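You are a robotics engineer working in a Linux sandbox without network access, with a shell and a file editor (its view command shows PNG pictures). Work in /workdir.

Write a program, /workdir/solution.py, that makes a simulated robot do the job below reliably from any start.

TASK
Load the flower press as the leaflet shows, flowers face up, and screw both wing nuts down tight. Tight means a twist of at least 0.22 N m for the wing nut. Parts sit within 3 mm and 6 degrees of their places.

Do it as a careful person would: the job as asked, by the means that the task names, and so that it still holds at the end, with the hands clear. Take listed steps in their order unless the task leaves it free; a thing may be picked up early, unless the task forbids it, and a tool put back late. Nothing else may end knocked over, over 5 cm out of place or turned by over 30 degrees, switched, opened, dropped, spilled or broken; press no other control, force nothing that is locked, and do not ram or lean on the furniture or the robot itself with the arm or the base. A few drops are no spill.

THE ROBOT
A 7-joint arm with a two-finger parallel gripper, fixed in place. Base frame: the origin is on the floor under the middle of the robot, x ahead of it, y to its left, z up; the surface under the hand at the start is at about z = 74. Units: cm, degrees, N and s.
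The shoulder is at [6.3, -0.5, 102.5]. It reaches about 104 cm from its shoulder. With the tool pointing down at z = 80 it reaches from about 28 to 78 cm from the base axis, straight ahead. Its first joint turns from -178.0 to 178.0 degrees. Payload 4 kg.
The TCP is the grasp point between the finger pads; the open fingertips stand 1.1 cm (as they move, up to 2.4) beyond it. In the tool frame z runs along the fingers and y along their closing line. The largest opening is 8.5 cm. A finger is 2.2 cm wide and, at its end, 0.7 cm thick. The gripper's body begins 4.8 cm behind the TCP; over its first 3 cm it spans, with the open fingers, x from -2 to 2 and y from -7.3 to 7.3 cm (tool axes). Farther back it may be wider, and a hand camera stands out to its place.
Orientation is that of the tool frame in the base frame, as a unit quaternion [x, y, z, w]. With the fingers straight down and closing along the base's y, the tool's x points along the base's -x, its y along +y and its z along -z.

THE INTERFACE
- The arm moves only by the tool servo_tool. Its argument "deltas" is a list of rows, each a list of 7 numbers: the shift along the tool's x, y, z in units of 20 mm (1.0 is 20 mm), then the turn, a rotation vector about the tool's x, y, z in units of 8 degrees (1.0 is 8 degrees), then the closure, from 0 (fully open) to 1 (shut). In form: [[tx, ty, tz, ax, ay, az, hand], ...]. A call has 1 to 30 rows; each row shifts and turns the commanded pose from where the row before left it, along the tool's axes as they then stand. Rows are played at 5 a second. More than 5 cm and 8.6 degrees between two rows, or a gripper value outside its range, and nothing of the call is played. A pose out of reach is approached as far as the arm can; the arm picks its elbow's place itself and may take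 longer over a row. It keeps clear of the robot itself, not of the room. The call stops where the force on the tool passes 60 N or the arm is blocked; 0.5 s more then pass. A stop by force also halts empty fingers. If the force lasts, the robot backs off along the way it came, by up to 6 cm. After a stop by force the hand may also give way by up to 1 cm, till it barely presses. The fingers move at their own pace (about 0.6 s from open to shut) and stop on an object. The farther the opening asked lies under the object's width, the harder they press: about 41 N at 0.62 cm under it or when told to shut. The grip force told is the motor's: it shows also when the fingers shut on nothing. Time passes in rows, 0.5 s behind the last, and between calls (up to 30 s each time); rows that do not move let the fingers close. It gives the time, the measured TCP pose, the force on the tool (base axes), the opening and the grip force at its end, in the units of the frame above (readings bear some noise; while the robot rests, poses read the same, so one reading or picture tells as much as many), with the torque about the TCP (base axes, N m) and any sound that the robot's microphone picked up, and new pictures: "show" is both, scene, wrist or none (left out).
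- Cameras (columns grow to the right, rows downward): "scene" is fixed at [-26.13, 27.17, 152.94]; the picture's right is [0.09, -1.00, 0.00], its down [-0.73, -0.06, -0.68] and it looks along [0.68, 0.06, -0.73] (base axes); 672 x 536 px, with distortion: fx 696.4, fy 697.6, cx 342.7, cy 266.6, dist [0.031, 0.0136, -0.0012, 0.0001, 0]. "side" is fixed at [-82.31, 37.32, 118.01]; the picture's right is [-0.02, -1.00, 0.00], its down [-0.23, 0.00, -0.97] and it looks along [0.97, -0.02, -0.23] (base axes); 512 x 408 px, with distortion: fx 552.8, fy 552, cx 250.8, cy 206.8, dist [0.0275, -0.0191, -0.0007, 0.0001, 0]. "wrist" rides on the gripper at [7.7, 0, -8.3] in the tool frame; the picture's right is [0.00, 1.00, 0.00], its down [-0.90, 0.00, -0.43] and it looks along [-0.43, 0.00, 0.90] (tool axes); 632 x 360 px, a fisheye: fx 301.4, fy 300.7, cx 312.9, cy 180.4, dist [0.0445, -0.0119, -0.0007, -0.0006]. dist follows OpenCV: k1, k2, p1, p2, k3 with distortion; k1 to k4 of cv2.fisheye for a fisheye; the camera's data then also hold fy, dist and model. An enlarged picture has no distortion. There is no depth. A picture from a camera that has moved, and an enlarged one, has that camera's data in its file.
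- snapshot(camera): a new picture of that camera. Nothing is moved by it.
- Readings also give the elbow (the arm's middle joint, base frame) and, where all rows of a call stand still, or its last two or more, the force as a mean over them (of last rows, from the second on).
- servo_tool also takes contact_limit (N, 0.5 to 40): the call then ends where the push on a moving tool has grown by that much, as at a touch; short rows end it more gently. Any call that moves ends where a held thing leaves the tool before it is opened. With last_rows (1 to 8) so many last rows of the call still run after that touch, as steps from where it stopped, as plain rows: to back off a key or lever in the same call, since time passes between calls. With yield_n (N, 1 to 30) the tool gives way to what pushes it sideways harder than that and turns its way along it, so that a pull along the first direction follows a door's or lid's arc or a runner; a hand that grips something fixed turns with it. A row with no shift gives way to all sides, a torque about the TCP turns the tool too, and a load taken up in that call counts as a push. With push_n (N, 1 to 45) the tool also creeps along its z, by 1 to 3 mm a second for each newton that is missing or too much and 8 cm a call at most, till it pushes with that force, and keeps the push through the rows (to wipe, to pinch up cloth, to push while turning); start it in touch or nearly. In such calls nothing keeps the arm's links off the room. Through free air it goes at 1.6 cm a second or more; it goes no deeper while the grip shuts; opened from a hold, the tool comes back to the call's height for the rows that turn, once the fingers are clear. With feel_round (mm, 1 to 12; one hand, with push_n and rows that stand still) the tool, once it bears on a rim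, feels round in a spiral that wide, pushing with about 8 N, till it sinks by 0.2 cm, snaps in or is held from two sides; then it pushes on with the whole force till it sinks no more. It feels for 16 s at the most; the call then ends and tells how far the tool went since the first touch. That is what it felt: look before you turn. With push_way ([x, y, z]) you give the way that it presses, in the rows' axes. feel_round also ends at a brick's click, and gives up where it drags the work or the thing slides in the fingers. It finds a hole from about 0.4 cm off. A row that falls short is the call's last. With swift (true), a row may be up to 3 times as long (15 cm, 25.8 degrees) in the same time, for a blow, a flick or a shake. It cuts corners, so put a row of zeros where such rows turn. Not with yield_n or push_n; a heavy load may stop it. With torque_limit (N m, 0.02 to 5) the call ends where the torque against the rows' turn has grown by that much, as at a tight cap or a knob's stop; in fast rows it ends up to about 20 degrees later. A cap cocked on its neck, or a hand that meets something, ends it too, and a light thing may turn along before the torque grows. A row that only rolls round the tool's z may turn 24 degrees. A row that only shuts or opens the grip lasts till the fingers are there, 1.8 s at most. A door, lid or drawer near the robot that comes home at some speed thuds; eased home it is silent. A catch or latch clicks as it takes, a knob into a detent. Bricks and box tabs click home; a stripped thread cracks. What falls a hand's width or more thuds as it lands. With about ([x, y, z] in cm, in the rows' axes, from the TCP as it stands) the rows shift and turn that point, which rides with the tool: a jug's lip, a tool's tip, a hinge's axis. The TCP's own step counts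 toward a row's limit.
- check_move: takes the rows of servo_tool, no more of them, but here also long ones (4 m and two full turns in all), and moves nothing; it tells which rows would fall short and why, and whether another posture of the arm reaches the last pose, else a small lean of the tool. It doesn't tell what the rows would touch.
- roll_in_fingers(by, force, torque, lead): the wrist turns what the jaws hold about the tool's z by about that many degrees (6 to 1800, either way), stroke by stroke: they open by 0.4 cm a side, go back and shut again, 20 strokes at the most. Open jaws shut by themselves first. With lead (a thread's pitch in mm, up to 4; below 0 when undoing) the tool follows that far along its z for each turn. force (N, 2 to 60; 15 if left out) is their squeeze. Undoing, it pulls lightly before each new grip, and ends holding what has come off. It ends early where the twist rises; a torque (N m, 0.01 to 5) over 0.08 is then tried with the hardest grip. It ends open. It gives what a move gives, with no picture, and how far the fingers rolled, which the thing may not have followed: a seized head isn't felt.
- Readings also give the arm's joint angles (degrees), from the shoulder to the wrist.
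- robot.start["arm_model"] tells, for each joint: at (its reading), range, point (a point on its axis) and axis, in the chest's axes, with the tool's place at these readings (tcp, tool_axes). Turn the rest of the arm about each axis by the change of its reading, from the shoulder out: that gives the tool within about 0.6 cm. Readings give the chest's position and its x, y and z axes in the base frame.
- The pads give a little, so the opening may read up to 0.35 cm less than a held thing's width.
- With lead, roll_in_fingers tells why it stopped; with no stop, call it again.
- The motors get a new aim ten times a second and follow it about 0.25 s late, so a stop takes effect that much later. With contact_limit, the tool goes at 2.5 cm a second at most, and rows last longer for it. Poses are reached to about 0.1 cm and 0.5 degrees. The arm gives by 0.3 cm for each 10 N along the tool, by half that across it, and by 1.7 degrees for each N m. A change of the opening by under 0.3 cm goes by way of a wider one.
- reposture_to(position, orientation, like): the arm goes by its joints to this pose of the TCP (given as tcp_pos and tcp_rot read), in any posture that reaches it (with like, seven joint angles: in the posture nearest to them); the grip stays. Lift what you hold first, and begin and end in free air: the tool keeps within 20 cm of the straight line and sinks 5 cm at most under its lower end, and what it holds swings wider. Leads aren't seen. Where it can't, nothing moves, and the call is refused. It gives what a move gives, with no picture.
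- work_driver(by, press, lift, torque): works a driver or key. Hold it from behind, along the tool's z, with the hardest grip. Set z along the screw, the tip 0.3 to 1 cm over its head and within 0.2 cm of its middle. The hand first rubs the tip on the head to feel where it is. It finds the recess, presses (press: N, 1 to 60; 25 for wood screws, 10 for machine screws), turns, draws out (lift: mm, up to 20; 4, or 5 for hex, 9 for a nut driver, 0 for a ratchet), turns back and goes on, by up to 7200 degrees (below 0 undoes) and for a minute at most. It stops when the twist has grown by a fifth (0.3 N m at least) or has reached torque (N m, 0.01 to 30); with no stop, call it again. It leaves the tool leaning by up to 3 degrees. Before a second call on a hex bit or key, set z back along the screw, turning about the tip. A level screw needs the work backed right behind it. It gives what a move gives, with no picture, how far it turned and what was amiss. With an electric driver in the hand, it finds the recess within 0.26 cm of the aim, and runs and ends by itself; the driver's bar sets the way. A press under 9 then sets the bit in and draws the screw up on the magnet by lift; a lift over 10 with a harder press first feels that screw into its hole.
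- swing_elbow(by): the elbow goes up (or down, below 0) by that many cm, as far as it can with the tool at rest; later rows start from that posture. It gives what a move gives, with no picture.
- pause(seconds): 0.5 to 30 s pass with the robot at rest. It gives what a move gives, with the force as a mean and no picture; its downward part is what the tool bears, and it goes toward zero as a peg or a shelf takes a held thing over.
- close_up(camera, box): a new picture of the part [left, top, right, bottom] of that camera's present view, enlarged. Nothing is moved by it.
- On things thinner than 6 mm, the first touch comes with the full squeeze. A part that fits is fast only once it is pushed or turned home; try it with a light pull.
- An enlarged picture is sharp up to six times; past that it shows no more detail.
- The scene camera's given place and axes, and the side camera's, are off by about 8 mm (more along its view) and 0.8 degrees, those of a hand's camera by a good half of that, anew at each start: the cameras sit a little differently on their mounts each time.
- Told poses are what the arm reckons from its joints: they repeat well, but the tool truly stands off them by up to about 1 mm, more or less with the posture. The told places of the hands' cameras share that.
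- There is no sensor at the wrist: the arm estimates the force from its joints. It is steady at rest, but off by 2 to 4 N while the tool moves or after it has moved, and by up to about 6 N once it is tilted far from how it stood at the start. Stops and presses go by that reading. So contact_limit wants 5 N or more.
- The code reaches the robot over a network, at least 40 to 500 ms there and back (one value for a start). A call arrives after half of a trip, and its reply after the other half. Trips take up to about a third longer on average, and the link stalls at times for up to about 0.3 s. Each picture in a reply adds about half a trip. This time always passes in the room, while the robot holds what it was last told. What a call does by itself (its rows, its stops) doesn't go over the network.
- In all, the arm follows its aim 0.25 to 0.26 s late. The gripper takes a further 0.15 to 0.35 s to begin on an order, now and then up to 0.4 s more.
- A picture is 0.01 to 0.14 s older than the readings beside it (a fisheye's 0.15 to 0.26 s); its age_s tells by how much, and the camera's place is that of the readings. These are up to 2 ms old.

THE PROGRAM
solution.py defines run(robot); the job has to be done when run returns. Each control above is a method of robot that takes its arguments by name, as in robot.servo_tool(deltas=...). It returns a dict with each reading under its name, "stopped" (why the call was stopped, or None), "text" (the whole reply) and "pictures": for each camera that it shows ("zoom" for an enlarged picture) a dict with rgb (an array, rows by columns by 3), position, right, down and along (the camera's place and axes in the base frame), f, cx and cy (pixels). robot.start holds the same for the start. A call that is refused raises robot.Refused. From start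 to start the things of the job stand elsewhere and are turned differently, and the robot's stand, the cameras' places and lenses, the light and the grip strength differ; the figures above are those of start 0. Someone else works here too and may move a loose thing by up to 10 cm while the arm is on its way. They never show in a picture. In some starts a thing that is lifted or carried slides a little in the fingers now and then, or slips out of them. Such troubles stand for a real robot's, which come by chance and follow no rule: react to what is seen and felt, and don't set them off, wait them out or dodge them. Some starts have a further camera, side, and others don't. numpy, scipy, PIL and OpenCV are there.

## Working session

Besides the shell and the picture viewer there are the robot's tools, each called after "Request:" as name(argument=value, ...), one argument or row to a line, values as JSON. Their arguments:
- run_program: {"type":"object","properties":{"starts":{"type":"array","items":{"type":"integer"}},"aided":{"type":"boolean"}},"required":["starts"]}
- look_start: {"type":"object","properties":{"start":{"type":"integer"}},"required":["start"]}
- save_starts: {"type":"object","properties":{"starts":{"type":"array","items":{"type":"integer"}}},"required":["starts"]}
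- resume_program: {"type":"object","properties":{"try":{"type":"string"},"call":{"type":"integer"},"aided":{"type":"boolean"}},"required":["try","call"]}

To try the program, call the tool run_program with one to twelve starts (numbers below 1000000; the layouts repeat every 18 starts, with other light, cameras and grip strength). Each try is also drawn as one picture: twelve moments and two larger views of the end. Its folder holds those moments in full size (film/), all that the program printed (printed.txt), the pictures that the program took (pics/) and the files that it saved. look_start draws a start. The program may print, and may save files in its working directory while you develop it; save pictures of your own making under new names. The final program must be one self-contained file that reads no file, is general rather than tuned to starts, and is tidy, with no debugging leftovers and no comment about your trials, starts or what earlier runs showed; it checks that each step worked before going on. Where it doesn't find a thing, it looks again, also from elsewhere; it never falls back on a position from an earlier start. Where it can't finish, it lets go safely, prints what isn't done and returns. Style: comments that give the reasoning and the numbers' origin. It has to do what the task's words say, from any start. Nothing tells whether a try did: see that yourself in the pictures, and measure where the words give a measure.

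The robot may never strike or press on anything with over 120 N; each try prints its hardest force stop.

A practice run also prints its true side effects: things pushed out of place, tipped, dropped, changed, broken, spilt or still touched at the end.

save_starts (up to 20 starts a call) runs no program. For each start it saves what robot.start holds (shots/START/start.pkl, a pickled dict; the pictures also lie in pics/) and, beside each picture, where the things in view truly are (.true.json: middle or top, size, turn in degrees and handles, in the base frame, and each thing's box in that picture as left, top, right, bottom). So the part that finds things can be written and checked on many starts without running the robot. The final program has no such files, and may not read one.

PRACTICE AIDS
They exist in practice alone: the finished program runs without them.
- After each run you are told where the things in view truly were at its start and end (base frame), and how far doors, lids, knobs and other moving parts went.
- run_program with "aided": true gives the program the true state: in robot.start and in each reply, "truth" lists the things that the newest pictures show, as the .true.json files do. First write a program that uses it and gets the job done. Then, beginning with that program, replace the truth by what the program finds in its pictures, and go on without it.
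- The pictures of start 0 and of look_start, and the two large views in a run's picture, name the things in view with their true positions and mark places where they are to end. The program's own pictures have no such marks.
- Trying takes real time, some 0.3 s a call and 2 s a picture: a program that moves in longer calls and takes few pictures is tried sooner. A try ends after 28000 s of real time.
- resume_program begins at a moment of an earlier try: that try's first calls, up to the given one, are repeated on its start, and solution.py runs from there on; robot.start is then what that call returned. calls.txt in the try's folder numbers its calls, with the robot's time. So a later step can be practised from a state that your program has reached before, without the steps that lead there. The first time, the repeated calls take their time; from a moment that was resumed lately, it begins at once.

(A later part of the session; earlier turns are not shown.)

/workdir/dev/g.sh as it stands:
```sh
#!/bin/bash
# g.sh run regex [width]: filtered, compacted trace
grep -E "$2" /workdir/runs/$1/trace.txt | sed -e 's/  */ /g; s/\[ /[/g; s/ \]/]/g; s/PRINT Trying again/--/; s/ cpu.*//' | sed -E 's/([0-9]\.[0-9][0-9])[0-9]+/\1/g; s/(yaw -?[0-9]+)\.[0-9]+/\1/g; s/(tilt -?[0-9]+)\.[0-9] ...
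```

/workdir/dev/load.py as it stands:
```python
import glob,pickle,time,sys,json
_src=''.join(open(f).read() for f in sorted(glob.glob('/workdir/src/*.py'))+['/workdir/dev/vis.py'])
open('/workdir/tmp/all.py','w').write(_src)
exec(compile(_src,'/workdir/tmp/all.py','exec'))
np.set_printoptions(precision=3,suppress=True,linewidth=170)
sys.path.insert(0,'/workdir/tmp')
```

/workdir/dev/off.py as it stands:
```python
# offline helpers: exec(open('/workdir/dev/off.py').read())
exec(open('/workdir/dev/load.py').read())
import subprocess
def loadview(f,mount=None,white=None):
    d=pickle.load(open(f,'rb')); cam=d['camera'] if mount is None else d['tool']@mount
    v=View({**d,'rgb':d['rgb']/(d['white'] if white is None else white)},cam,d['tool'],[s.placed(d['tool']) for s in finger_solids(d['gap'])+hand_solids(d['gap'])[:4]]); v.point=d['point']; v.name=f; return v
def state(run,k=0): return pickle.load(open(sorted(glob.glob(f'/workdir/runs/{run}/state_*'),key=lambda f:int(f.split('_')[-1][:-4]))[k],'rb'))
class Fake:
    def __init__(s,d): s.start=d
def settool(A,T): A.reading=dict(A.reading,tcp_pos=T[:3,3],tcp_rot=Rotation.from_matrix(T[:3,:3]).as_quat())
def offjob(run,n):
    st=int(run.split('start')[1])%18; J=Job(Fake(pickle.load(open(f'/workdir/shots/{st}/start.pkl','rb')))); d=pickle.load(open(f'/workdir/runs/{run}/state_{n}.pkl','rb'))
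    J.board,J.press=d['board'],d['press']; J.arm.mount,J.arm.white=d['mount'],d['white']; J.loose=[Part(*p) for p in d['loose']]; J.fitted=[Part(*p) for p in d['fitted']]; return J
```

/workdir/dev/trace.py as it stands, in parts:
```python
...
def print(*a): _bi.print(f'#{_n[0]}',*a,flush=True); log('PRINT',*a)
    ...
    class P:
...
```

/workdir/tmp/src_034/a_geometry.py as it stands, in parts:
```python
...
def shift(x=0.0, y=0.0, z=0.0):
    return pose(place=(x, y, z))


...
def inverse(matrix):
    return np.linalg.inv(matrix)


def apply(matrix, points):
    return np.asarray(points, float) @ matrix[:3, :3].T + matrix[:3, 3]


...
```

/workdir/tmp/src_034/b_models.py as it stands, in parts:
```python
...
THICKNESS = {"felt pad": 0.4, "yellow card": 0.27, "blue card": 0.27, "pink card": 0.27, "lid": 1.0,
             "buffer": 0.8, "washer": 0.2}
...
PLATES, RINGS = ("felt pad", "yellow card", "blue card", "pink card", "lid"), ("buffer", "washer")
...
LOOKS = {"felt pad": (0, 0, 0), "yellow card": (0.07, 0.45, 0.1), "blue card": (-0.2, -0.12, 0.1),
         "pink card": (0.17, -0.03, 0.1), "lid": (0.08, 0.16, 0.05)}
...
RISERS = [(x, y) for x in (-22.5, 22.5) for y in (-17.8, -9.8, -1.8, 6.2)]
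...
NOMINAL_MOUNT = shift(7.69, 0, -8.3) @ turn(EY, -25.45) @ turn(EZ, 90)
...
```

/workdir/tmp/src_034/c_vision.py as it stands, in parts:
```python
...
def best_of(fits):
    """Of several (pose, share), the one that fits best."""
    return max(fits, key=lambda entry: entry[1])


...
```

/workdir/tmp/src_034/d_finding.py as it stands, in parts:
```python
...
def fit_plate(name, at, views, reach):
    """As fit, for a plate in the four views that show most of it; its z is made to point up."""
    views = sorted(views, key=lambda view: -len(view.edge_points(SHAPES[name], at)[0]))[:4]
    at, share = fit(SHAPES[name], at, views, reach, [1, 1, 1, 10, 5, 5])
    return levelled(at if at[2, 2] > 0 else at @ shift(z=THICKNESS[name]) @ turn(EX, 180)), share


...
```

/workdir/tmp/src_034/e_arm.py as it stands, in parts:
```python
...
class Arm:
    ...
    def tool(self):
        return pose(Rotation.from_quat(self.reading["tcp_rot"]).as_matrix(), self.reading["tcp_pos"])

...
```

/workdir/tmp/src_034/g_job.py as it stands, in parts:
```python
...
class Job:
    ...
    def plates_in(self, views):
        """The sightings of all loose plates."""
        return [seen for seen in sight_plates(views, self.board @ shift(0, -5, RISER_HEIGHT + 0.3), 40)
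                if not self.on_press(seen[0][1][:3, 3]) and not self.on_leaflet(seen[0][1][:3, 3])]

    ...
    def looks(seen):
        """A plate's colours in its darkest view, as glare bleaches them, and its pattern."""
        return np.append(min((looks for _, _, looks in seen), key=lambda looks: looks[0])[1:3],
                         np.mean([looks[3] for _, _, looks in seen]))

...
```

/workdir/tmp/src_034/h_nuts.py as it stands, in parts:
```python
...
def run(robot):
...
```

Request:
run_program(
  starts=[50,62,63,64,65,66,67,68,69,70,71,72],
)

```text
start 50: the program ran to its end; ended at 1080 s after 519 calls; force stops 0; side effects: none; picture: runs/034_start50/film.png
truly, at the start (base frame, cm): felt pad middle [21.4, 35.5, 76.2], turned -45.0 degrees; yellow flower card middle [58.8, 9.3, 76.1], turned -45.0 degrees; felt pad middle [27.0, 41.2, 76.2], turned -45.0 degrees; blue flower card middle [53.2, 3.7, 76.1], turned -45.0 degrees; felt pad middle [32.7, 46.8, 76.2], turned -45.0 degrees; pink flower card middle [64.5, 15.0, 76.1], turned -45.0 degrees; felt pad middle [38.3, 52.5, 76.2], turned -45.0 degrees; press lid middle [70.1, 20.6, 76.5], turned -45.0 degrees; rubber buffer middle [40.7, 32.1, 75.6], turned 109.0 degrees; washer middle [41.2, 27.4, 76.2], turned 135.0 degrees; rubber buffer middle [46.0, 45.3, 75.6], turned 48.0 degrees; washer middle [45.1, 23.5, 76.2], turned 135.0 degrees; wing nut middle [48.9, 21.1, 76.1], turned -57.0 degrees; wing nut middle [38.5, 24.5, 76.1], turned -14.0 degrees
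truly, at the end (base frame, cm): felt pad middle [49.8, 32.2, 78.9], turned -45.0 degrees; yellow flower card middle [49.8, 32.2, 77.1], turned -45.0 degrees; felt pad middle [49.9, 32.3, 78.2], turned -45.0 degrees; blue flower card middle [49.8, 32.2, 77.8], turned -45.0 degrees; felt pad middle [49.8, 32.2, 76.8], turned -45.0 degrees; pink flower card middle [49.8, 32.3, 78.5], turned -45.0 degrees; felt pad middle [49.8, 32.3, 77.5], turned -45.0 degrees; press lid middle [49.8, 32.3, 79.6], turned -45.0 degrees; rubber buffer middle [45.7, 36.4, 80.5], turned 103.0 degrees; washer middle [45.8, 36.4, 81.0], turned 123.0 degrees; rubber buffer middle [54.1, 28.1, 80.5], turned 40.0 degrees; washer middle [54.1, 28.1, 81.0], turned 149.0 degrees; wing nut middle [54.0, 28.1, 82.0], turned -68.0 degrees; wing nut middle [45.7, 36.4, 82.0], turned 127.0 degrees; press base middle [49.9, 32.2, 78.5], turned -45.0 degrees; press board middle [53.4, 35.7, 75.1], turned -45.0 degrees
#518 The press is loaded and both wing nuts are tight.
#519 end cpu 149

start 62: the program ran to its end; ended at 964 s after 408 calls; force stops 0; side effects: none; picture: runs/034_start62/film.png
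truly, at the start (base frame, cm): felt pad middle [17.8, 39.0, 76.2], turned -45.0 degrees; yellow flower card middle [55.3, 12.9, 76.1], turned -45.0 degrees; felt pad middle [23.5, 44.7, 76.2], turned -45.0 degrees; blue flower card middle [49.6, 7.2, 76.1], turned -45.0 degrees; felt pad middle [29.1, 50.3, 76.2], turned -45.0 degrees; pink flower card middle [61.0, 18.5, 76.1], turned -45.0 degrees; felt pad middle [34.8, 56.0, 76.2], turned -45.0 degrees; press lid middle [66.6, 24.2, 76.5], turned -45.0 degrees; rubber buffer middle [36.0, 25.7, 75.6], turned 16.0 degrees; washer middle [37.6, 31.0, 76.2], turned 135.0 degrees; rubber buffer middle [48.4, 45.0, 75.6], turned 128.0 degrees; washer middle [41.6, 27.0, 76.2], turned 135.0 degrees; wing nut middle [49.3, 22.6, 76.1], turned 77.0 degrees; wing nut middle [54.0, 26.5, 76.1], turned 11.0 degrees; press base middle [46.3, 35.7, 78.5], turned -45.0 degrees; press board middle [49.9, 39.2, 75.1], turned -45.0 degrees
truly, at the end (base frame, cm): felt pad middle [46.4, 35.6, 78.9], turned -45.0 degrees; yellow flower card middle [46.3, 35.7, 77.1], turned -44.0 degrees; felt pad middle [46.4, 35.7, 78.2], turned -45.0 degrees; blue flower card middle [46.3, 35.6, 77.8], turned -45.0 degrees; felt pad middle [46.4, 35.6, 76.8], turned -45.0 degrees; pink flower card middle [46.4, 35.6, 78.5], turned -45.0 degrees; felt pad middle [46.3, 35.7, 77.5], turned -44.0 degrees; press lid middle [66.6, 24.2, 76.5], turned -45.0 degrees; rubber buffer middle [36.0, 25.7, 75.6], turned 16.0 degrees; washer middle [37.6, 31.0, 76.2], turned 135.0 degrees; rubber buffer middle [48.4, 45.0, 75.6], turned 128.0 degrees; washer middle [41.6, 27.0, 76.2], turned 135.0 degrees; wing nut middle [49.3, 22.6, 76.1], turned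 77.0 degrees; wing nut middle [54.0, 26.5, 76.1], turned 11.0 degrees; press base middle [46.4, 35.7, 78.5], turned -45.0 degrees; press board middle [49.9, 39.2, 75.1], turned -45.0 degrees
#194 Trying again: there was no room to take the lid.
#217 Trying again: the lid is no longer where it was.
#237 Trying again: there was no room to take the lid.
#283 Trying again: the lid is no longer where it was.
#303 Trying again: the lid is not in sight.
#322 Trying again: there was no room to take the lid.
#365 Trying again: there was no room to take the lid.
#388 Trying again: the lid is no longer where it was.
#408 Stopped: there was no room to take the lid. Not done: lid, buffer, buffer, washer, washer, wing nut, wing nut.
#408 end cpu 314

start 63: the program ran to its end; ended at 1187 s after 506 calls; force stops 0; side effects: none; picture: runs/034_start63/film.png
truly, at the start (base frame, cm): felt pad middle [17.8, 53.2, 76.2], turned -45.0 degrees; yellow flower card middle [55.3, 27.0, 76.1], turned -45.0 degrees; felt pad middle [23.5, 58.8, 76.2], turned -45.0 degrees; blue flower card middle [49.6, 21.4, 76.1], turned -45.0 degrees; felt pad middle [29.1, 64.5, 76.2], turned -45.0 degrees; pink flower card middle [61.0, 32.7, 76.1], turned -45.0 degrees; felt pad middle [34.8, 70.1, 76.2], turned -45.0 degrees; press lid middle [66.6, 38.3, 76.5], turned -45.0 degrees; rubber buffer middle [58.7, 49.6, 75.6], turned 128.0 degrees; washer middle [37.6, 45.1, 76.2], turned 135.0 degrees; rubber buffer middle [26.7, 45.0, 75.6], turned -173.0 degrees; washer middle [41.6, 41.2, 76.2], turned 135.0 degrees; wing nut middle [45.0, 61.7, 76.1], turned -26.0 degrees; wing nut middle [41.2, 35.5, 76.1], turned 169.0 degrees
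truly, at the end (base frame, cm): felt pad middle [46.4, 49.9, 78.9], turned -45.0 degrees; yellow flower card middle [46.3, 49.9, 77.1], turned -45.0 degrees; felt pad middle [46.3, 49.8, 78.2], turned -45.0 degrees; blue flower card middle [46.4, 49.9, 77.8], turned -45.0 degrees; felt pad middle [46.4, 49.9, 76.8], turned -45.0 degrees; pink flower card middle [46.4, 49.8, 78.5], turned -45.0 degrees; felt pad middle [46.5, 49.8, 77.5], turned -45.0 degrees; press lid middle [46.4, 49.9, 79.6], turned -46.0 degrees; rubber buffer middle [42.2, 54.1, 80.5], turned 131.0 degrees; washer middle [42.2, 54.0, 81.0], turned 150.0 degrees; rubber buffer middle [50.6, 45.7, 80.5], turned 174.0 degrees; washer middle [50.6, 45.7, 81.0], turned 143.0 degrees; wing nut middle [42.2, 54.0, 82.0], turned 56.0 degrees; wing nut middle [50.6, 45.7, 82.0], turned -48.0 degrees; press base middle [46.4, 49.9, 78.5], turned -45.0 degrees; press board middle [49.9, 53.4, 75.1], turned -45.0 degrees
#505 The press is loaded and both wing nuts are tight.
#506 end cpu 145

start 64: the program ran to its end; ended at 988 s after 523 calls; force stops 0; side effects: none; picture: runs/034_start64/film.png
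truly, at the start (base frame, cm): felt pad middle [17.8, 53.2, 76.2], turned -45.0 degrees; yellow flower card middle [55.3, 27.0, 76.1], turned -45.0 degrees; felt pad middle [23.5, 58.8, 76.2], turned -45.0 degrees; blue flower card middle [49.6, 21.4, 76.1], turned -45.0 degrees; felt pad middle [29.1, 64.5, 76.2], turned -45.0 degrees; pink flower card middle [61.0, 32.7, 76.1], turned -45.0 degrees; felt pad middle [34.8, 70.1, 76.2], turned -45.0 degrees; press lid middle [66.6, 38.3, 76.5], turned -45.0 degrees; rubber buffer middle [40.0, 37.2, 75.6], turned 58.0 degrees; washer middle [37.6, 45.1, 76.2], turned 135.0 degrees; rubber buffer middle [35.9, 48.4, 75.6], turned -167.0 degrees; washer middle [41.6, 41.2, 76.2], turned 135.0 degrees; wing nut middle [39.5, 26.4, 76.1], turned -109.0 degrees; wing nut middle [25.2, 38.0, 74.5], turned -67.0 degrees
truly, at the end (base frame, cm): felt pad middle [46.3, 49.9, 78.9], turned -45.0 degrees; yellow flower card middle [46.3, 49.9, 77.1], turned -44.0 degrees; felt pad middle [46.3, 49.9, 78.2], turned -44.0 degrees; blue flower card middle [46.2, 49.9, 77.8], turned -44.0 degrees; felt pad middle [46.4, 49.8, 76.8], turned -44.0 degrees; pink flower card middle [46.3, 49.8, 78.5], turned -44.0 degrees; felt pad middle [46.3, 49.8, 77.5], turned -44.0 degrees; press lid middle [46.3, 49.9, 79.6], turned -45.0 degrees; rubber buffer middle [50.5, 45.8, 80.5], turned 70.0 degrees; washer middle [42.2, 54.0, 81.0], turned 138.0 degrees; rubber buffer middle [42.2, 54.0, 80.5], turned -177.0 degrees; washer middle [50.5, 45.8, 81.0], turned 142.0 degrees; wing nut middle [42.1, 54.0, 82.0], turned -39.0 degrees; wing nut middle [50.5, 45.7, 82.0], turned 136.0 degrees; press base middle [46.3, 49.9, 78.5],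 turned -45.0 degrees; press board middle [49.8, 53.4, 75.1], turned -45.0 degrees
#522 The press is loaded and both wing nuts are tight.
#523 end cpu 143

start 65: the program ran to its end; ended at 1174 s after 542 calls; force stops 0; side effects: none; picture: runs/034_start65/film.png
truly, at the start (base frame, cm): felt pad middle [21.4, 28.4, 76.2], turned -45.0 degrees; yellow flower card middle [58.8, 2.3, 76.1], turned -45.0 degrees; felt pad middle [27.0, 34.1, 76.2], turned -45.0 degrees; blue flower card middle [53.2, -3.4, 76.1], turned -45.0 degrees; felt pad middle [32.7, 39.7, 76.2], turned -45.0 degrees; pink flower card middle [64.5, 7.9, 76.1], turned -45.0 degrees; felt pad middle [38.3, 45.4, 76.2], turned -45.0 degrees; press lid middle [70.1, 13.6, 76.5], turned -45.0 degrees; rubber buffer middle [59.0, 17.2, 75.6], turned 139.0 degrees; washer middle [41.2, 20.4, 76.2], turned 135.0 degrees; rubber buffer middle [42.7, 3.0, 75.6], turned -13.0 degrees; washer middle [45.1, 16.4, 76.2], turned 135.0 degrees; wing nut middle [37.5, 12.2, 76.1], turned 40.0 degrees; wing nut middle [30.4, 12.4, 75.1], turned 45.0 degrees; press base middle [49.9, 25.1, 78.5], turned -45.0 degrees; press board middle [53.4, 28.6, 75.1], turned -45.0 degrees
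truly, at the end (base frame, cm): felt pad middle [50.0, 25.1, 78.9], turned -45.0 degrees; yellow flower card middle [49.9, 25.0, 77.1], turned -45.0 degrees; felt pad middle [49.9, 25.0, 78.2], turned -45.0 degrees; blue flower card middle [50.0, 25.1, 77.8], turned -45.0 degrees; felt pad middle [50.0, 25.1, 76.8], turned -45.0 degrees; pink flower card middle [49.9, 25.2, 78.5], turned -45.0 degrees; felt pad middle [50.0, 25.1, 77.5], turned -45.0 degrees; press lid middle [49.9, 25.1, 79.6], turned -45.0 degrees; rubber buffer middle [45.7, 29.3, 80.5], turned 121.0 degrees; washer middle [45.7, 29.2, 81.0], turned 132.0 degrees; rubber buffer middle [54.1, 20.9, 80.5], turned -15.0 degrees; washer middle [54.2, 21.0, 81.0], turned 134.0 degrees; wing nut middle [45.8, 29.3, 82.0], turned 109.0 degrees; wing nut middle [54.1, 20.9, 82.0], turned 86.0 degrees; press base middle [49.9, 25.1, 78.5], turned -45.0 degrees; press board middle [53.4, 28.6, 75.1], turned -45.0 degrees
#541 The press is loaded and both wing nuts are tight.
#542 end cpu 154

start 66: the program ran to its end; ended at 1077 s after 511 calls; force stops 0; side effects: none; picture: runs/034_start66/film.png
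truly, at the start (base frame, cm): felt pad middle [14.3, 42.6, 76.2], turned -45.0 degrees; yellow flower card middle [51.8, 16.4, 76.1], turned -45.0 degrees; felt pad middle [19.9, 48.2, 76.2], turned -45.0 degrees; blue flower card middle [46.1, 10.7, 76.1], turned -45.0 degrees; felt pad middle [25.6, 53.9, 76.2], turned -45.0 degrees; pink flower card middle [57.4, 22.1, 76.1], turned -45.0 degrees; felt pad middle [31.3, 59.5, 76.2], turned -45.0 degrees; press lid middle [63.1, 27.7, 76.5], turned -45.0 degrees; rubber buffer middle [33.0, 69.1, 75.6], turned 77.0 degrees; washer middle [34.1, 34.5, 76.2], turned 135.0 degrees; rubber buffer middle [70.2, 32.5, 75.6], turned -132.0 degrees; washer middle [38.0, 30.5, 76.2], turned 135.0 degrees; wing nut middle [49.7, 41.4, 76.1], turned 173.0 degrees; wing nut middle [28.9, 23.4, 76.1], turned -15.0 degrees; press base middle [42.8, 39.2, 78.5], turned -45.0 degrees; press board middle [46.3, 42.8, 75.1], turned -45.0 degrees
truly, at the end (base frame, cm): felt pad middle [42.8, 39.2, 78.9], turned -45.0 degrees; yellow flower card middle [42.7, 39.3, 77.1], turned -45.0 degrees; felt pad middle [42.8, 39.2, 78.2], turned -45.0 degrees; blue flower card middle [42.8, 39.3, 77.8], turned -45.0 degrees; felt pad middle [42.7, 39.3, 76.8], turned -45.0 degrees; pink flower card middle [42.8, 39.3, 78.5], turned -45.0 degrees; felt pad middle [42.7, 39.3, 77.5], turned -45.0 degrees; press lid middle [42.8, 39.2, 79.6], turned -45.0 degrees; rubber buffer middle [38.6, 43.4, 80.5], turned 72.0 degrees; washer middle [38.6, 43.4, 81.0], turned 130.0 degrees; rubber buffer middle [47.0, 35.2, 80.5], turned -144.0 degrees; washer middle [46.9, 35.2, 81.0], turned 129.0 degrees; wing nut middle [38.6, 43.5, 82.0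], turned -160.0 degrees; wing nut middle [47.0, 35.1, 82.0], turned 117.0 degrees; press base middle [42.8, 39.3, 78.5], turned -45.0 degrees; press board middle [46.3, 42.8, 75.1], turned -45.0 degrees
#510 The press is loaded and both wing nuts are tight.
#511 end cpu 151

start 67: the program ran to its end; ended at 1155 s after 499 calls; force stops 0; side effects: none; picture: runs/034_start67/film.png
truly, at the start (base frame, cm): felt pad middle [24.9, 46.1, 76.2], turned -45.0 degrees; yellow flower card middle [62.4, 19.9, 76.1], turned -45.0 degrees; felt pad middle [30.5, 51.8, 76.2], turned -45.0 degrees; blue flower card middle [56.7, 14.3, 76.1], turned -45.0 degrees; felt pad middle [36.2, 57.4, 76.2], turned -45.0 degrees; pink flower card middle [68.0, 25.6, 76.1], turned -45.0 degrees; felt pad middle [41.9, 63.1, 76.2], turned -45.0 degrees; press lid middle [73.7, 31.3, 76.5], turned -45.0 degrees; rubber buffer middle [46.7, 27.5, 75.6], turned 99.0 degrees; washer middle [44.7, 38.0, 76.2], turned 135.0 degrees; rubber buffer middle [80.5, 35.0, 75.6], turned 118.0 degrees; washer middle [48.6, 34.1, 76.2], turned 135.0 degrees; wing nut middle [58.4, 49.8, 76.1], turned 63.0 degrees; wing nut middle [41.3, 22.5, 75.1], turned 22.0 degrees
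truly, at the end (base frame, cm): felt pad middle [53.4, 42.9, 78.9], turned -45.0 degrees; yellow flower card middle [53.3, 42.8, 77.1], turned -45.0 degrees; felt pad middle [53.4, 42.8, 78.2], turned -45.0 degrees; blue flower card middle [53.3, 42.8, 77.8], turned -45.0 degrees; felt pad middle [53.4, 42.9, 76.8], turned -45.0 degrees; pink flower card middle [53.3, 42.8, 78.5], turned -45.0 degrees; felt pad middle [53.4, 42.9, 77.5], turned -45.0 degrees; press lid middle [53.3, 42.9, 79.6], turned -45.0 degrees; rubber buffer middle [49.2, 47.0, 80.5], turned 83.0 degrees; washer middle [49.2, 47.0, 81.0], turned 119.0 degrees; rubber buffer middle [57.5, 38.7, 80.5], turned 120.0 degrees; washer middle [57.5, 38.7, 81.0], turned 125.0 degrees; wing nut middle [49.2, 47.0, 82.0], turned 123.0 degrees; wing nut middle [57.6, 38.7, 82.0], turned 33.0 degrees; press base middle [53.4, 42.8, 78.5], turned -45.0 degrees; press board middle [56.9, 46.3, 75.1], turned -45.0 degrees
#498 The press is loaded and both wing nuts are tight.
#499 end cpu 147

start 68: the program ran to its end; ended at 1191 s after 562 calls; force stops 0; side effects: none; picture: runs/034_start68/film.png
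truly, at the start (base frame, cm): felt pad middle [21.4, 35.5, 76.2], turned -45.0 degrees; yellow flower card middle [58.8, 9.3, 76.1], turned -45.0 degrees; felt pad middle [27.0, 41.2, 76.2], turned -45.0 degrees; blue flower card middle [53.2, 3.7, 76.1], turned -45.0 degrees; felt pad middle [32.7, 46.8, 76.2], turned -45.0 degrees; pink flower card middle [64.5, 15.0, 76.1], turned -45.0 degrees; felt pad middle [38.3, 52.5, 76.2], turned -45.0 degrees; press lid middle [70.1, 20.6, 76.5], turned -45.0 degrees; rubber buffer middle [40.7, 32.1, 75.6], turned 109.0 degrees; washer middle [41.2, 27.4, 76.2], turned 135.0 degrees; rubber buffer middle [46.0, 45.3, 75.6], turned 48.0 degrees; washer middle [45.1, 23.5, 76.2], turned 135.0 degrees; wing nut middle [48.9, 21.1, 76.1], turned -57.0 degrees; wing nut middle [38.5, 24.5, 76.1], turned -14.0 degrees; press base middle [49.9, 32.2, 78.5], turned -45.0 degrees; press board middle [53.4, 35.7, 75.1], turned -45.0 degrees
truly, at the end (base frame, cm): felt pad middle [49.9, 32.2, 78.9], turned -44.0 degrees; yellow flower card middle [49.9, 32.2, 77.1], turned -45.0 degrees; felt pad middle [49.9, 32.2, 78.2], turned -44.0 degrees; blue flower card middle [49.8, 32.2, 77.8], turned -45.0 degrees; felt pad middle [49.9, 32.1, 76.8], turned -45.0 degrees; pink flower card middle [49.9, 32.1, 78.5], turned -44.0 degrees; felt pad middle [49.9, 32.1, 77.5], turned -45.0 degrees; press lid middle [49.9, 32.1, 79.6], turned -44.0 degrees; rubber buffer middle [45.7, 36.3, 80.5], turned 106.0 degrees; washer middle [45.7, 36.3, 81.0], turned 127.0 degrees; rubber buffer middle [54.1, 28.1, 80.5], turned 42.0 degrees; washer middle [54.1, 28.1, 81.0], turned 150.0 degrees; wing nut middle [54.1, 28.0, 82.0], turned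 -75.0 degrees; wing nut middle [45.7, 36.3, 82.0], turned 118.0 degrees; press base middle [49.9, 32.2, 78.5], turned -45.0 degrees; press board middle [53.4, 35.7, 75.1], turned -45.0 degrees
#199 Trying again: the felt pad has slipped from the fingers.
#561 The press is loaded and both wing nuts are tight.
#562 end cpu 162

start 69: the program ran to its end; ended at 1015 s after 539 calls; force stops 0; side effects: none; picture: runs/034_start69/film.png
truly, at the start (base frame, cm): felt pad middle [17.8, 39.0, 76.2], turned -45.0 degrees; yellow flower card middle [55.3, 12.9, 76.1], turned -45.0 degrees; felt pad middle [23.5, 44.7, 76.2], turned -45.0 degrees; blue flower card middle [49.6, 7.2, 76.1], turned -45.0 degrees; felt pad middle [29.1, 50.3, 76.2], turned -45.0 degrees; pink flower card middle [61.0, 18.5, 76.1], turned -45.0 degrees; felt pad middle [34.8, 56.0, 76.2], turned -45.0 degrees; press lid middle [66.6, 24.2, 76.5], turned -45.0 degrees; rubber buffer middle [57.7, 36.9, 75.6], turned -85.0 degrees; washer middle [37.6, 31.0, 76.2], turned 135.0 degrees; rubber buffer middle [43.6, 49.2, 75.6], turned -168.0 degrees; washer middle [41.6, 27.0, 76.2], turned 135.0 degrees; wing nut middle [27.7, 25.9, 76.1], turned 144.0 degrees; wing nut middle [32.2, 28.0, 76.1], turned 78.0 degrees
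truly, at the end (base frame, cm): felt pad middle [46.3, 35.8, 78.9], turned -45.0 degrees; yellow flower card middle [46.3, 35.7, 77.1], turned -45.0 degrees; felt pad middle [46.3, 35.8, 78.2], turned -45.0 degrees; blue flower card middle [46.3, 35.8, 77.8], turned -45.0 degrees; felt pad middle [46.3, 35.8, 76.8], turned -45.0 degrees; pink flower card middle [46.3, 35.7, 78.5], turned -45.0 degrees; felt pad middle [46.4, 35.7, 77.5], turned -45.0 degrees; press lid middle [46.4, 35.8, 79.6], turned -45.0 degrees; rubber buffer middle [50.6, 31.6, 80.5], turned -86.0 degrees; washer middle [42.2, 39.9, 81.0], turned 120.0 degrees; rubber buffer middle [42.1, 39.9, 80.5], turned -180.0 degrees; washer middle [50.6, 31.6, 81.0], turned 138.0 degrees; wing nut middle [50.5, 31.6, 82.0], turned 107.0 degrees; wing nut middle [42.1, 39.9, 82.0], turned 125.0 degrees; press base middle [46.3, 35.7, 78.5], turned -45.0 degrees; press board middle [49.9, 39.3, 75.1], turned -45.0 degrees
#307 Trying again: the wing nut is no longer where it was.
#538 The press is loaded and both wing nuts are tight.
#539 end cpu 154

start 70: the program ran to its end; ended at 1106 s after 517 calls; force stops 0; side effects: none; picture: runs/034_start70/film.png
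truly, at the start (base frame, cm): felt pad middle [21.4, 35.5, 76.2], turned -45.0 degrees; yellow flower card middle [58.8, 9.3, 76.1], turned -45.0 degrees; felt pad middle [27.0, 41.2, 76.2], turned -45.0 degrees; blue flower card middle [53.2, 3.7, 76.1], turned -45.0 degrees; felt pad middle [32.7, 46.8, 76.2], turned -45.0 degrees; pink flower card middle [64.5, 15.0, 76.1], turned -45.0 degrees; felt pad middle [38.3, 52.5, 76.2], turned -45.0 degrees; press lid middle [70.1, 20.6, 76.5], turned -45.0 degrees; rubber buffer middle [62.9, 31.6, 75.6], turned -62.0 degrees; washer middle [41.2, 27.4, 76.2], turned 135.0 degrees; rubber buffer middle [41.3, 33.2, 75.6], turned 0.0 degrees; washer middle [45.1, 23.5, 76.2], turned 135.0 degrees; wing nut middle [50.6, 15.1, 76.1], turned 35.0 degrees; wing nut middle [59.4, 23.6, 76.1], turned 54.0 degrees; press base middle [49.9, 32.2, 78.5], turned -45.0 degrees; press board middle [53.4, 35.7, 75.1], turned -45.0 degrees
truly, at the end (base frame, cm): felt pad middle [49.9, 32.2, 78.9], turned -45.0 degrees; yellow flower card middle [49.7, 32.3, 77.1], turned -45.0 degrees; felt pad middle [49.8, 32.3, 78.2], turned -45.0 degrees; blue flower card middle [49.8, 32.3, 77.8], turned -45.0 degrees; felt pad middle [49.8, 32.3, 76.8], turned -45.0 degrees; pink flower card middle [49.9, 32.3, 78.5], turned -45.0 degrees; felt pad middle [49.8, 32.3, 77.5], turned -45.0 degrees; press lid middle [49.9, 32.3, 79.6], turned -45.0 degrees; rubber buffer middle [54.0, 28.1, 80.5], turned -67.0 degrees; washer middle [45.7, 36.4, 81.0], turned 128.0 degrees; rubber buffer middle [45.7, 36.4, 80.5], turned -7.0 degrees; washer middle [54.0, 28.1, 81.0], turned 131.0 degrees; wing nut middle [54.0, 28.0, 82.0], turned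 108.0 degrees; wing nut middle [45.7, 36.4, 82.0], turned -163.0 degrees; press base middle [49.8, 32.2, 78.5], turned -45.0 degrees; press board middle [53.4, 35.7, 75.1], turned -45.0 degrees
#377 Trying again: the wing nut is no longer where it was.
#516 The press is loaded and both wing nuts are tight.
#517 end cpu 160

start 71: the program ran to its end; ended at 1715 s after 798 calls; force stops 0; side effects: none; picture: runs/034_start71/film.png
truly, at the start (base frame, cm): felt pad middle [28.4, 42.6, 76.2], turned -45.0 degrees; yellow flower card middle [65.9, 16.4, 76.1], turned -45.0 degrees; felt pad middle [34.1, 48.2, 76.2], turned -45.0 degrees; blue flower card middle [60.2, 10.7, 76.1], turned -45.0 degrees; felt pad middle [39.7, 53.9, 76.2], turned -45.0 degrees; pink flower card middle [71.6, 22.1, 76.1], turned -45.0 degrees; felt pad middle [45.4, 59.5, 76.2], turned -45.0 degrees; press lid middle [77.2, 27.7, 76.5], turned -45.0 degrees; rubber buffer middle [56.3, 22.9, 75.6], turned -4.0 degrees; washer middle [48.2, 34.5, 76.2], turned 135.0 degrees; rubber buffer middle [68.7, 36.4, 75.6], turned 100.0 degrees; washer middle [52.2, 30.5, 76.2], turned 135.0 degrees; wing nut middle [38.2, 30.3, 76.1], turned -119.0 degrees; wing nut middle [46.1, 22.1, 76.1], turned 169.0 degrees
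truly, at the end (base frame, cm): felt pad middle [57.0, 39.3, 78.9], turned -45.0 degrees; yellow flower card middle [57.0, 39.3, 77.1], turned -44.0 degrees; felt pad middle [57.0, 39.2, 78.2], turned -44.0 degrees; blue flower card middle [57.0, 39.3, 77.8], turned -44.0 degrees; felt pad middle [57.0, 39.2, 76.8], turned -44.0 degrees; pink flower card middle [57.0, 39.3, 78.5], turned -44.0 degrees; felt pad middle [56.9, 39.3, 77.5], turned -44.0 degrees; press lid middle [57.0, 39.4, 79.6], turned -45.0 degrees; rubber buffer middle [61.2, 35.2, 80.5], turned 4.0 degrees; washer middle [52.8, 43.4, 81.0], turned 128.0 degrees; rubber buffer middle [52.8, 43.4, 80.5], turned 90.0 degrees; washer middle [61.1, 35.2, 81.0], turned 127.0 degrees; wing nut middle [52.8, 43.5, 82.0], turned -72.0 degrees; wing nut middle [61.1, 35.1, 82.0], turned -68.0 degrees; press base middle [56.9, 39.3, 78.5], turned -45.0 degrees; press board middle [60.5, 42.8, 75.1], turned -45.0 degrees
#74 Trying again: the arm stopped short (stopped in row 7: the held thing left the tool; the commanded pose is now the measured one).
#104 Trying again: the fingers did not close on the yellow card.
#132 Trying again: the fingers did not close on the yellow card.
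#187 Trying again: the fingers did not close on the yellow card.
#219 Trying again: the yellow card has slipped from the fingers.
#264 Trying again: the yellow card is no longer where it was.
#439 Trying again: the arm stopped short (stopped in row 12: the held thing left the tool; the commanded pose is now the measured one).
#492 Trying again: the buffer has slipped from the fingers.
#797 The press is loaded and both wing nuts are tight.
#798 end cpu 314

start 72: the program ran to its end; ended at 1048 s after 519 calls; force stops 0; side effects: none; picture: runs/034_start72/film.png
truly, at the start (base frame, cm): felt pad middle [17.8, 39.0, 76.2], turned -45.0 degrees; yellow flower card middle [55.3, 12.9, 76.1], turned -45.0 degrees; felt pad middle [23.5, 44.7, 76.2], turned -45.0 degrees; blue flower card middle [49.6, 7.2, 76.1], turned -45.0 degrees; felt pad middle [29.1, 50.3, 76.2], turned -45.0 degrees; pink flower card middle [61.0, 18.5, 76.1], turned -45.0 degrees; felt pad middle [34.8, 56.0, 76.2], turned -45.0 degrees; press lid middle [66.6, 24.2, 76.5], turned -45.0 degrees; rubber buffer middle [23.9, 26.0, 74.9], turned 126.0 degrees; washer middle [37.6, 31.0, 76.2], turned 135.0 degrees; rubber buffer middle [48.9, 22.8, 75.6], turned -49.0 degrees; washer middle [41.6, 27.0, 76.2], turned 135.0 degrees; wing nut middle [34.6, 39.9, 76.1], turned 174.0 degrees; wing nut middle [36.6, 15.7, 76.1], turned -44.0 degrees; press base middle [46.3, 35.7, 78.5], turned -45.0 degrees; press board middle [49.9, 39.2, 75.1], turned -45.0 degrees
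truly, at the end (base frame, cm): felt pad middle [46.3, 35.7, 78.9], turned -45.0 degrees; yellow flower card middle [46.3, 35.8, 77.1], turned -45.0 degrees; felt pad middle [46.3, 35.7, 78.2], turned -45.0 degrees; blue flower card middle [46.3, 35.7, 77.8], turned -45.0 degrees; felt pad middle [46.3, 35.7, 76.8], turned -45.0 degrees; pink flower card middle [46.4, 35.8, 78.5], turned -45.0 degrees; felt pad middle [46.3, 35.7, 77.5], turned -45.0 degrees; press lid middle [46.3, 35.7, 79.6], turned -45.0 degrees; rubber buffer middle [50.5, 31.6, 80.5], turned 5.0 degrees; washer middle [42.1, 39.9, 81.0], turned 130.0 degrees; rubber buffer middle [42.2, 39.8, 80.5], turned -45.0 degrees; washer middle [50.5, 31.6, 81.0], turned 128.0 degrees; wing nut middle [42.2, 39.9, 82.0], turned -66.0 degrees; wing nut middle [50.5, 31.6, 82.0], turned 28.0 degrees; press base middle [46.3, 35.7, 78.5], turned -45.0 degrees; press board middle [49.8, 39.3, 75.1], turned -45.0 degrees
#518 The press is loaded and both wing nuts are tight.
#519 end cpu 148
```

```bash
cd /workdir; dev/g.sh 034_start62 "MOUNT|FIT.*note_plates lid|GRASP (lid|none)|FIT.*take lid|^>> (note_fallen|check_plates)|^--|PRINT" 140 | head -40; dev/g.sh 034_start62 "FIT.*note_plates" 100 | awk '{print $4,$5,$6,$7,$8,$9,$10,$11}' | uniq | awk '!s[$1 $2 substr($6,1,4) substr($7,1,3)]++' | head -14
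```

```text
MOUNT [3, 4, 3, 4, 3, 4, 4, 2] [7.64 -0.07 -8.3] [-0.15 0.02 -0.19] 0.08
FIT 22 note_plates lid share 0.76 at [-25.18 -24.15 -1.18] yaw -0 tilt 1 moved [-0.21 -0.14 -0.25] [-0.4 0.5 -1.]
GRASP none [-25.26 -24.03 -1.02] yaw -0 tilt 0
--: there was no room to take the lid.
>> check_plates
>> note_fallen lid
GRASP lid w 5.00 open 6.10 tool [-31.75 -18.35 2.57] yaw 175 tilt 171 roll -44 in hand [-6.27 -0. 2.58] yaw -180 tilt 172 next 0.0
FIT 123 take lid share 0.33 at [-25.53 -18.72 -0.02] yaw -1 tilt 11 moved [-0.19 -0.09 -0.04] [0. -0.2 2.7]
FIT 124 take lid share 0.34 at [-25.46 -18.71 0.04] yaw -1 tilt 9 moved [-0.08 -0.17 -0.04] [-0.9 -0.8 2.9]
--: the lid is no longer where it was.
>> check_plates
>> note_fallen lid
GRASP none [-25.05 -18.76 -0.42] yaw -0 tilt 8
--: there was no room to take the lid.
>> check_plates
>> note_fallen lid
GRASP lid w 5.00 open 6.10 tool [-29.85 -17.78 3.43] yaw 179 tilt 149 roll -55 in hand [-4.78 0. 2.70] yaw 180 tilt 178 next 0.0
FIT 170 take lid share 0.11 at [-25.00 -19.23 1.03] yaw -1 tilt 30 moved [0.01 -0.08 -0.07] [0.2 0.1 -0.8]
FIT 171 take lid share 0.37 at [-25.3 -18.91 1.06] yaw -0 tilt 31 moved [-0.02 -0.09 -0.08] [-0.7 -0.4 0.1]
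--: the lid is no longer where it was.
>> check_plates
>> note_fallen lid
--: the lid is not in sight.
>> check_plates
>> note_fallen lid
GRASP none [-24.91 -18.85 -0.65] yaw 1 tilt 8
--: there was no room to take the lid.
>> check_plates
>> note_fallen lid
GRASP none [-24.95 -18.78 -0.54] yaw 0 tilt 8
--: there was no room to take the lid.
>> check_plates
>> note_fallen lid
GRASP lid w 5.00 open 6.10 tool [-8.53 -24.37 3.25] yaw 179 tilt 142 roll -82 in hand [1.39 0. 2.12] yaw -180 tilt 163 next 0.0
FIT 221 take lid share 0.36 at [-9.97 -26.02 1.40] yaw 7 tilt 39 moved [-0.29 -0.25 -0.16] [0.3 1.1 -2.]
FIT 222 take lid share 0.37 at [-9.74 -25.67 2.11] yaw 7 tilt 41 moved [-0.04 -0.05 0.14] [-1.6 0.5 -2.1]
--: the lid is no longer where it was.
>> check_plates
>> note_fallen lid
GRASP none [-2.03 -27.70 -2.05] yaw 5 tilt 29
felt pad share 0.95 at [-22.42 -17.90 0.63]
felt pad share 0.98 at [-22.46 -9.90 0.65]
felt pad share 0.99 at [-22.54 6.08 0.6]
felt pad share 0.98 at [-22.50 -1.90 0.63]
lid share 0.76 at [-25.18 -24.15 -1.18] yaw
blue card share 1.00 at [22.53 -17.71 0.67]
yellow card share 1.00 at [22.49 -9.70 0.67]
pink card share 1.00 at [22.46 -1.69 0.66]
```

```bash
cd /workdir; cat dev/vm.py; ls runs/034_start62/views | head -9 | xargs; python3 dev/vm.py 034_start62 4 330 $(ls runs/034_start62/views | head -7 | sed 's/.pkl//; s/^0*//')
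```

```text
# vm.py run cols width n... : montage of saved views -> tmp/m.png
import sys,pickle,cv2,numpy as np
run,c,w=sys.argv[1],int(sys.argv[2]),int(sys.argv[3]); ims=[]
for n in sys.argv[4:]:
    im=pickle.load(open(f'/workdir/runs/{run}/views/{int(n):04d}.pkl','rb'))['rgb'][:,:,::-1]; im=cv2.resize(im,(w,w),interpolation=cv2.INTER_AREA); cv2.putText(im,n,(4,14),0,.5,(0,255,255)); ims.append(im)
ims+=[ims[0]*0]*(-len(ims)%c); cv2.imwrite('/workdir/tmp/m.png',np.vstack([np.hstack(ims[i:i+c]) for i in range(0,len(ims),c)]))
0003.pkl 0005.pkl 0007.pkl 0009.pkl 0011.pkl 0013.pkl 0015.pkl 0017.pkl 0020.pkl
```

View /workdir/tmp/m.png

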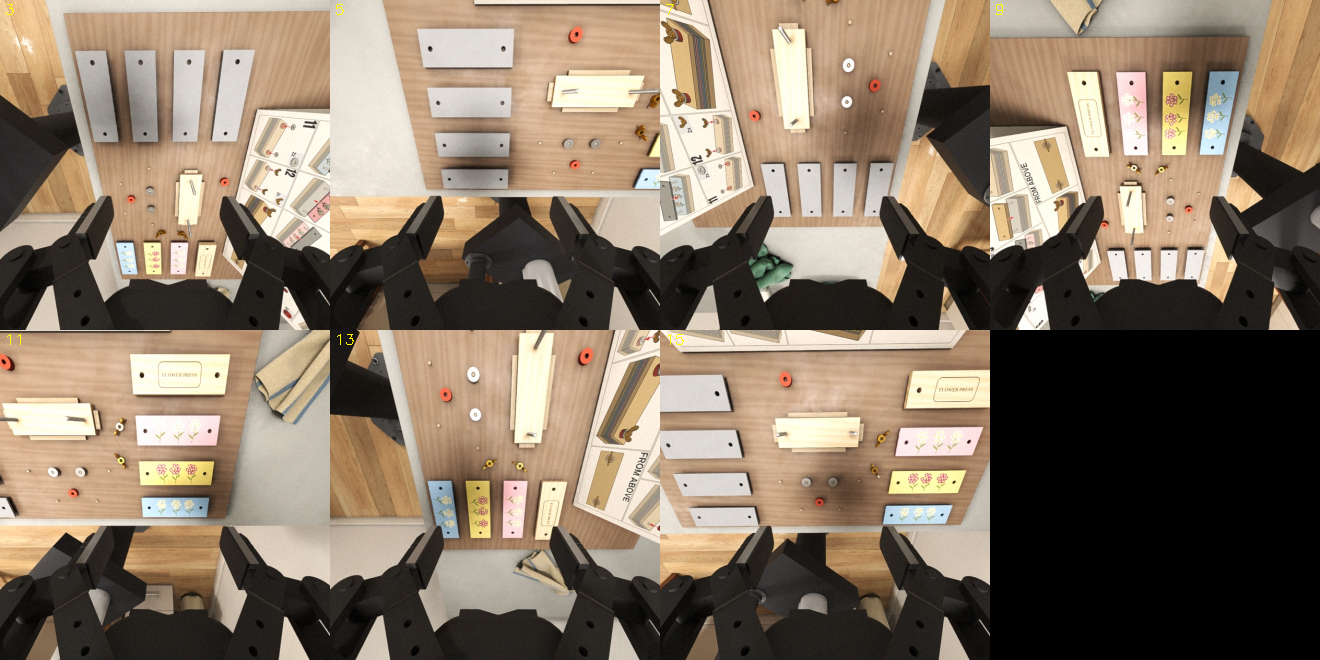

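```bash
cd /workdir; nproc; cat > tmp/t.py <<'EOF'
exec(open('/workdir/dev/off.py').read())
from multiprocessing import Pool
cv2.setNumThreads(1)
def one(run):
    d=state(run); n=int(sorted(glob.glob(f'/workdir/runs/{run}/state_*'),key=lambda f:int(f.split('_')[-1][:-4]))[0].split('_')[-1][:-4])
    J=offjob(run,n); fs=sorted(glob.glob(f'/workdir/runs/{run}/views/*'))[:7]
    views=[]
    for f in fs:
        v=loadview(f,d['mount'],d['white'])
        if 'told' in d:
            T=inverse(d['told'][1])@v.tool@NOMINAL_MOUNT@inverse(d['told'][0]); v.tool=T; v.camera=T@d['mount']
        views.append(v)
    out=[];worst=1;wl=0
    for seen in J.plates_in(views):
        p=apply(inverse(J.board),seen[0][1][:3,3]); real=min(np.hypot(*(p[:2]-r)) for r in RISERS)<1
        un={k:np.linalg.norm(J.looks(seen)-v) for k,v in LOOKS.items()}
        name='lid' if not real or (p[0]>0 and p[1]>4) else 'felt pad' if p[0]<0 else min(PLATES[1:4],key=un.get)
        at,sh=best_of(fit_plate(name,face@shift(z=-THICKNESS[name]),views,.4) for _,face,_ in seen)
        if not real: out.append(f"GHOST {p.round(0)} n{len(seen)} {sh:.2f} u{un[name]:.2f}")
        elif name=='lid': out.append(f"lid n{len(seen)} {sh:.2f} u{un[name]:.2f}")
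        else: worst=min(worst,sh); wl=max(wl,un[name])
    return f"{run[4:]} others {worst:.2f} u{wl:.2f} "+' '.join(out)
runs=[r.split('/')[-1] for r in sorted(glob.glob('/workdir/runs/03[234]_*')) if r[-11:]!='033_start50']
with Pool(4) as P:
    for l in P.imap(one,runs): print(l)
EOF
time python3 tmp/t.py
```

```text
2
start32 others 0.98 u0.13 GHOST [-22. -23.   2.] n1 0.53 u0.07 lid n2 0.94 u0.03
start33 others 0.95 u0.11 lid n2 0.84 u0.16
start34 others 0.93 u0.17 lid n4 0.83 u0.06
start35 others 0.98 u0.18 lid n2 0.91 u0.05
start36 others 0.97 u0.13 lid n2 0.91 u0.05
start43 others 0.92 u0.20 lid n4 0.92 u0.07
start46 others 0.95 u0.12 lid n3 0.83 u0.06
start48 others 0.97 u0.10 lid n2 0.90 u0.09
start51 others 0.96 u0.20 lid n4 0.94 u0.06 GHOST [-22. -15.   1.] n1 0.58 u0.10
start52 others 0.90 u0.22 lid n4 0.84 u0.09
start53 others 0.94 u0.23 lid n3 0.89 u0.09 GHOST [ 23. -15.   1.] n1 0.52 u0.09
start54 others 0.97 u0.15 lid n2 0.93 u0.08
start55 others 0.96 u0.24 lid n3 0.91 u0.08
start56 others 0.98 u0.18 lid n2 0.91 u0.04
start57 others 0.98 u0.10 lid n2 0.85 u0.11
start58 others 0.97 u0.17 GHOST [-25. -23.   1.] n1 0.34 u0.06 lid n3 0.91 u0.09
start59 others 0.97 u0.17 lid n3 0.91 u0.06
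start60 others 0.98 u0.16 lid n3 0.89 u0.05
start61 others 0.95 u0.17 lid n3 0.91 u0.05
start50 others 0.98 u0.06 lid n2 0.99 u0.06
start62 others 0.96 u0.13 GHOST [-24. -23.   2.] n1 0.51 u0.05 lid n2 0.84 u0.13
start63 others 0.96 u0.12 lid n3 0.94 u0.06 GHOST [ 22. -15.   1.] n1 0.57 u0.11
start64 others 0.97 u0.11 lid n2 0.86 u0.07
start65 others 0.96 u0.16 lid n4 0.82 u0.06
start66 others 0.97 u0.18 lid n2 0.89 u0.08 GHOST [22.  3.  2.] n1 0.49 u0.14
start67 others 0.89 u0.19 lid n4 0.94 u0.07
start68 others 0.97 u0.21 lid n3 0.89 u0.07
start69 others 0.98 u0.23 lid n2 0.91 u0.09
start70 others 0.96 u0.12 lid n3 0.84 u0.06
start71 others 0.97 u0.20 lid n2 0.90 u0.06
start72 others 0.97 u0.10 lid n2 0.94 u0.06
real	7m51.982s
user	15m11.761s
sys	0m20.100s
```

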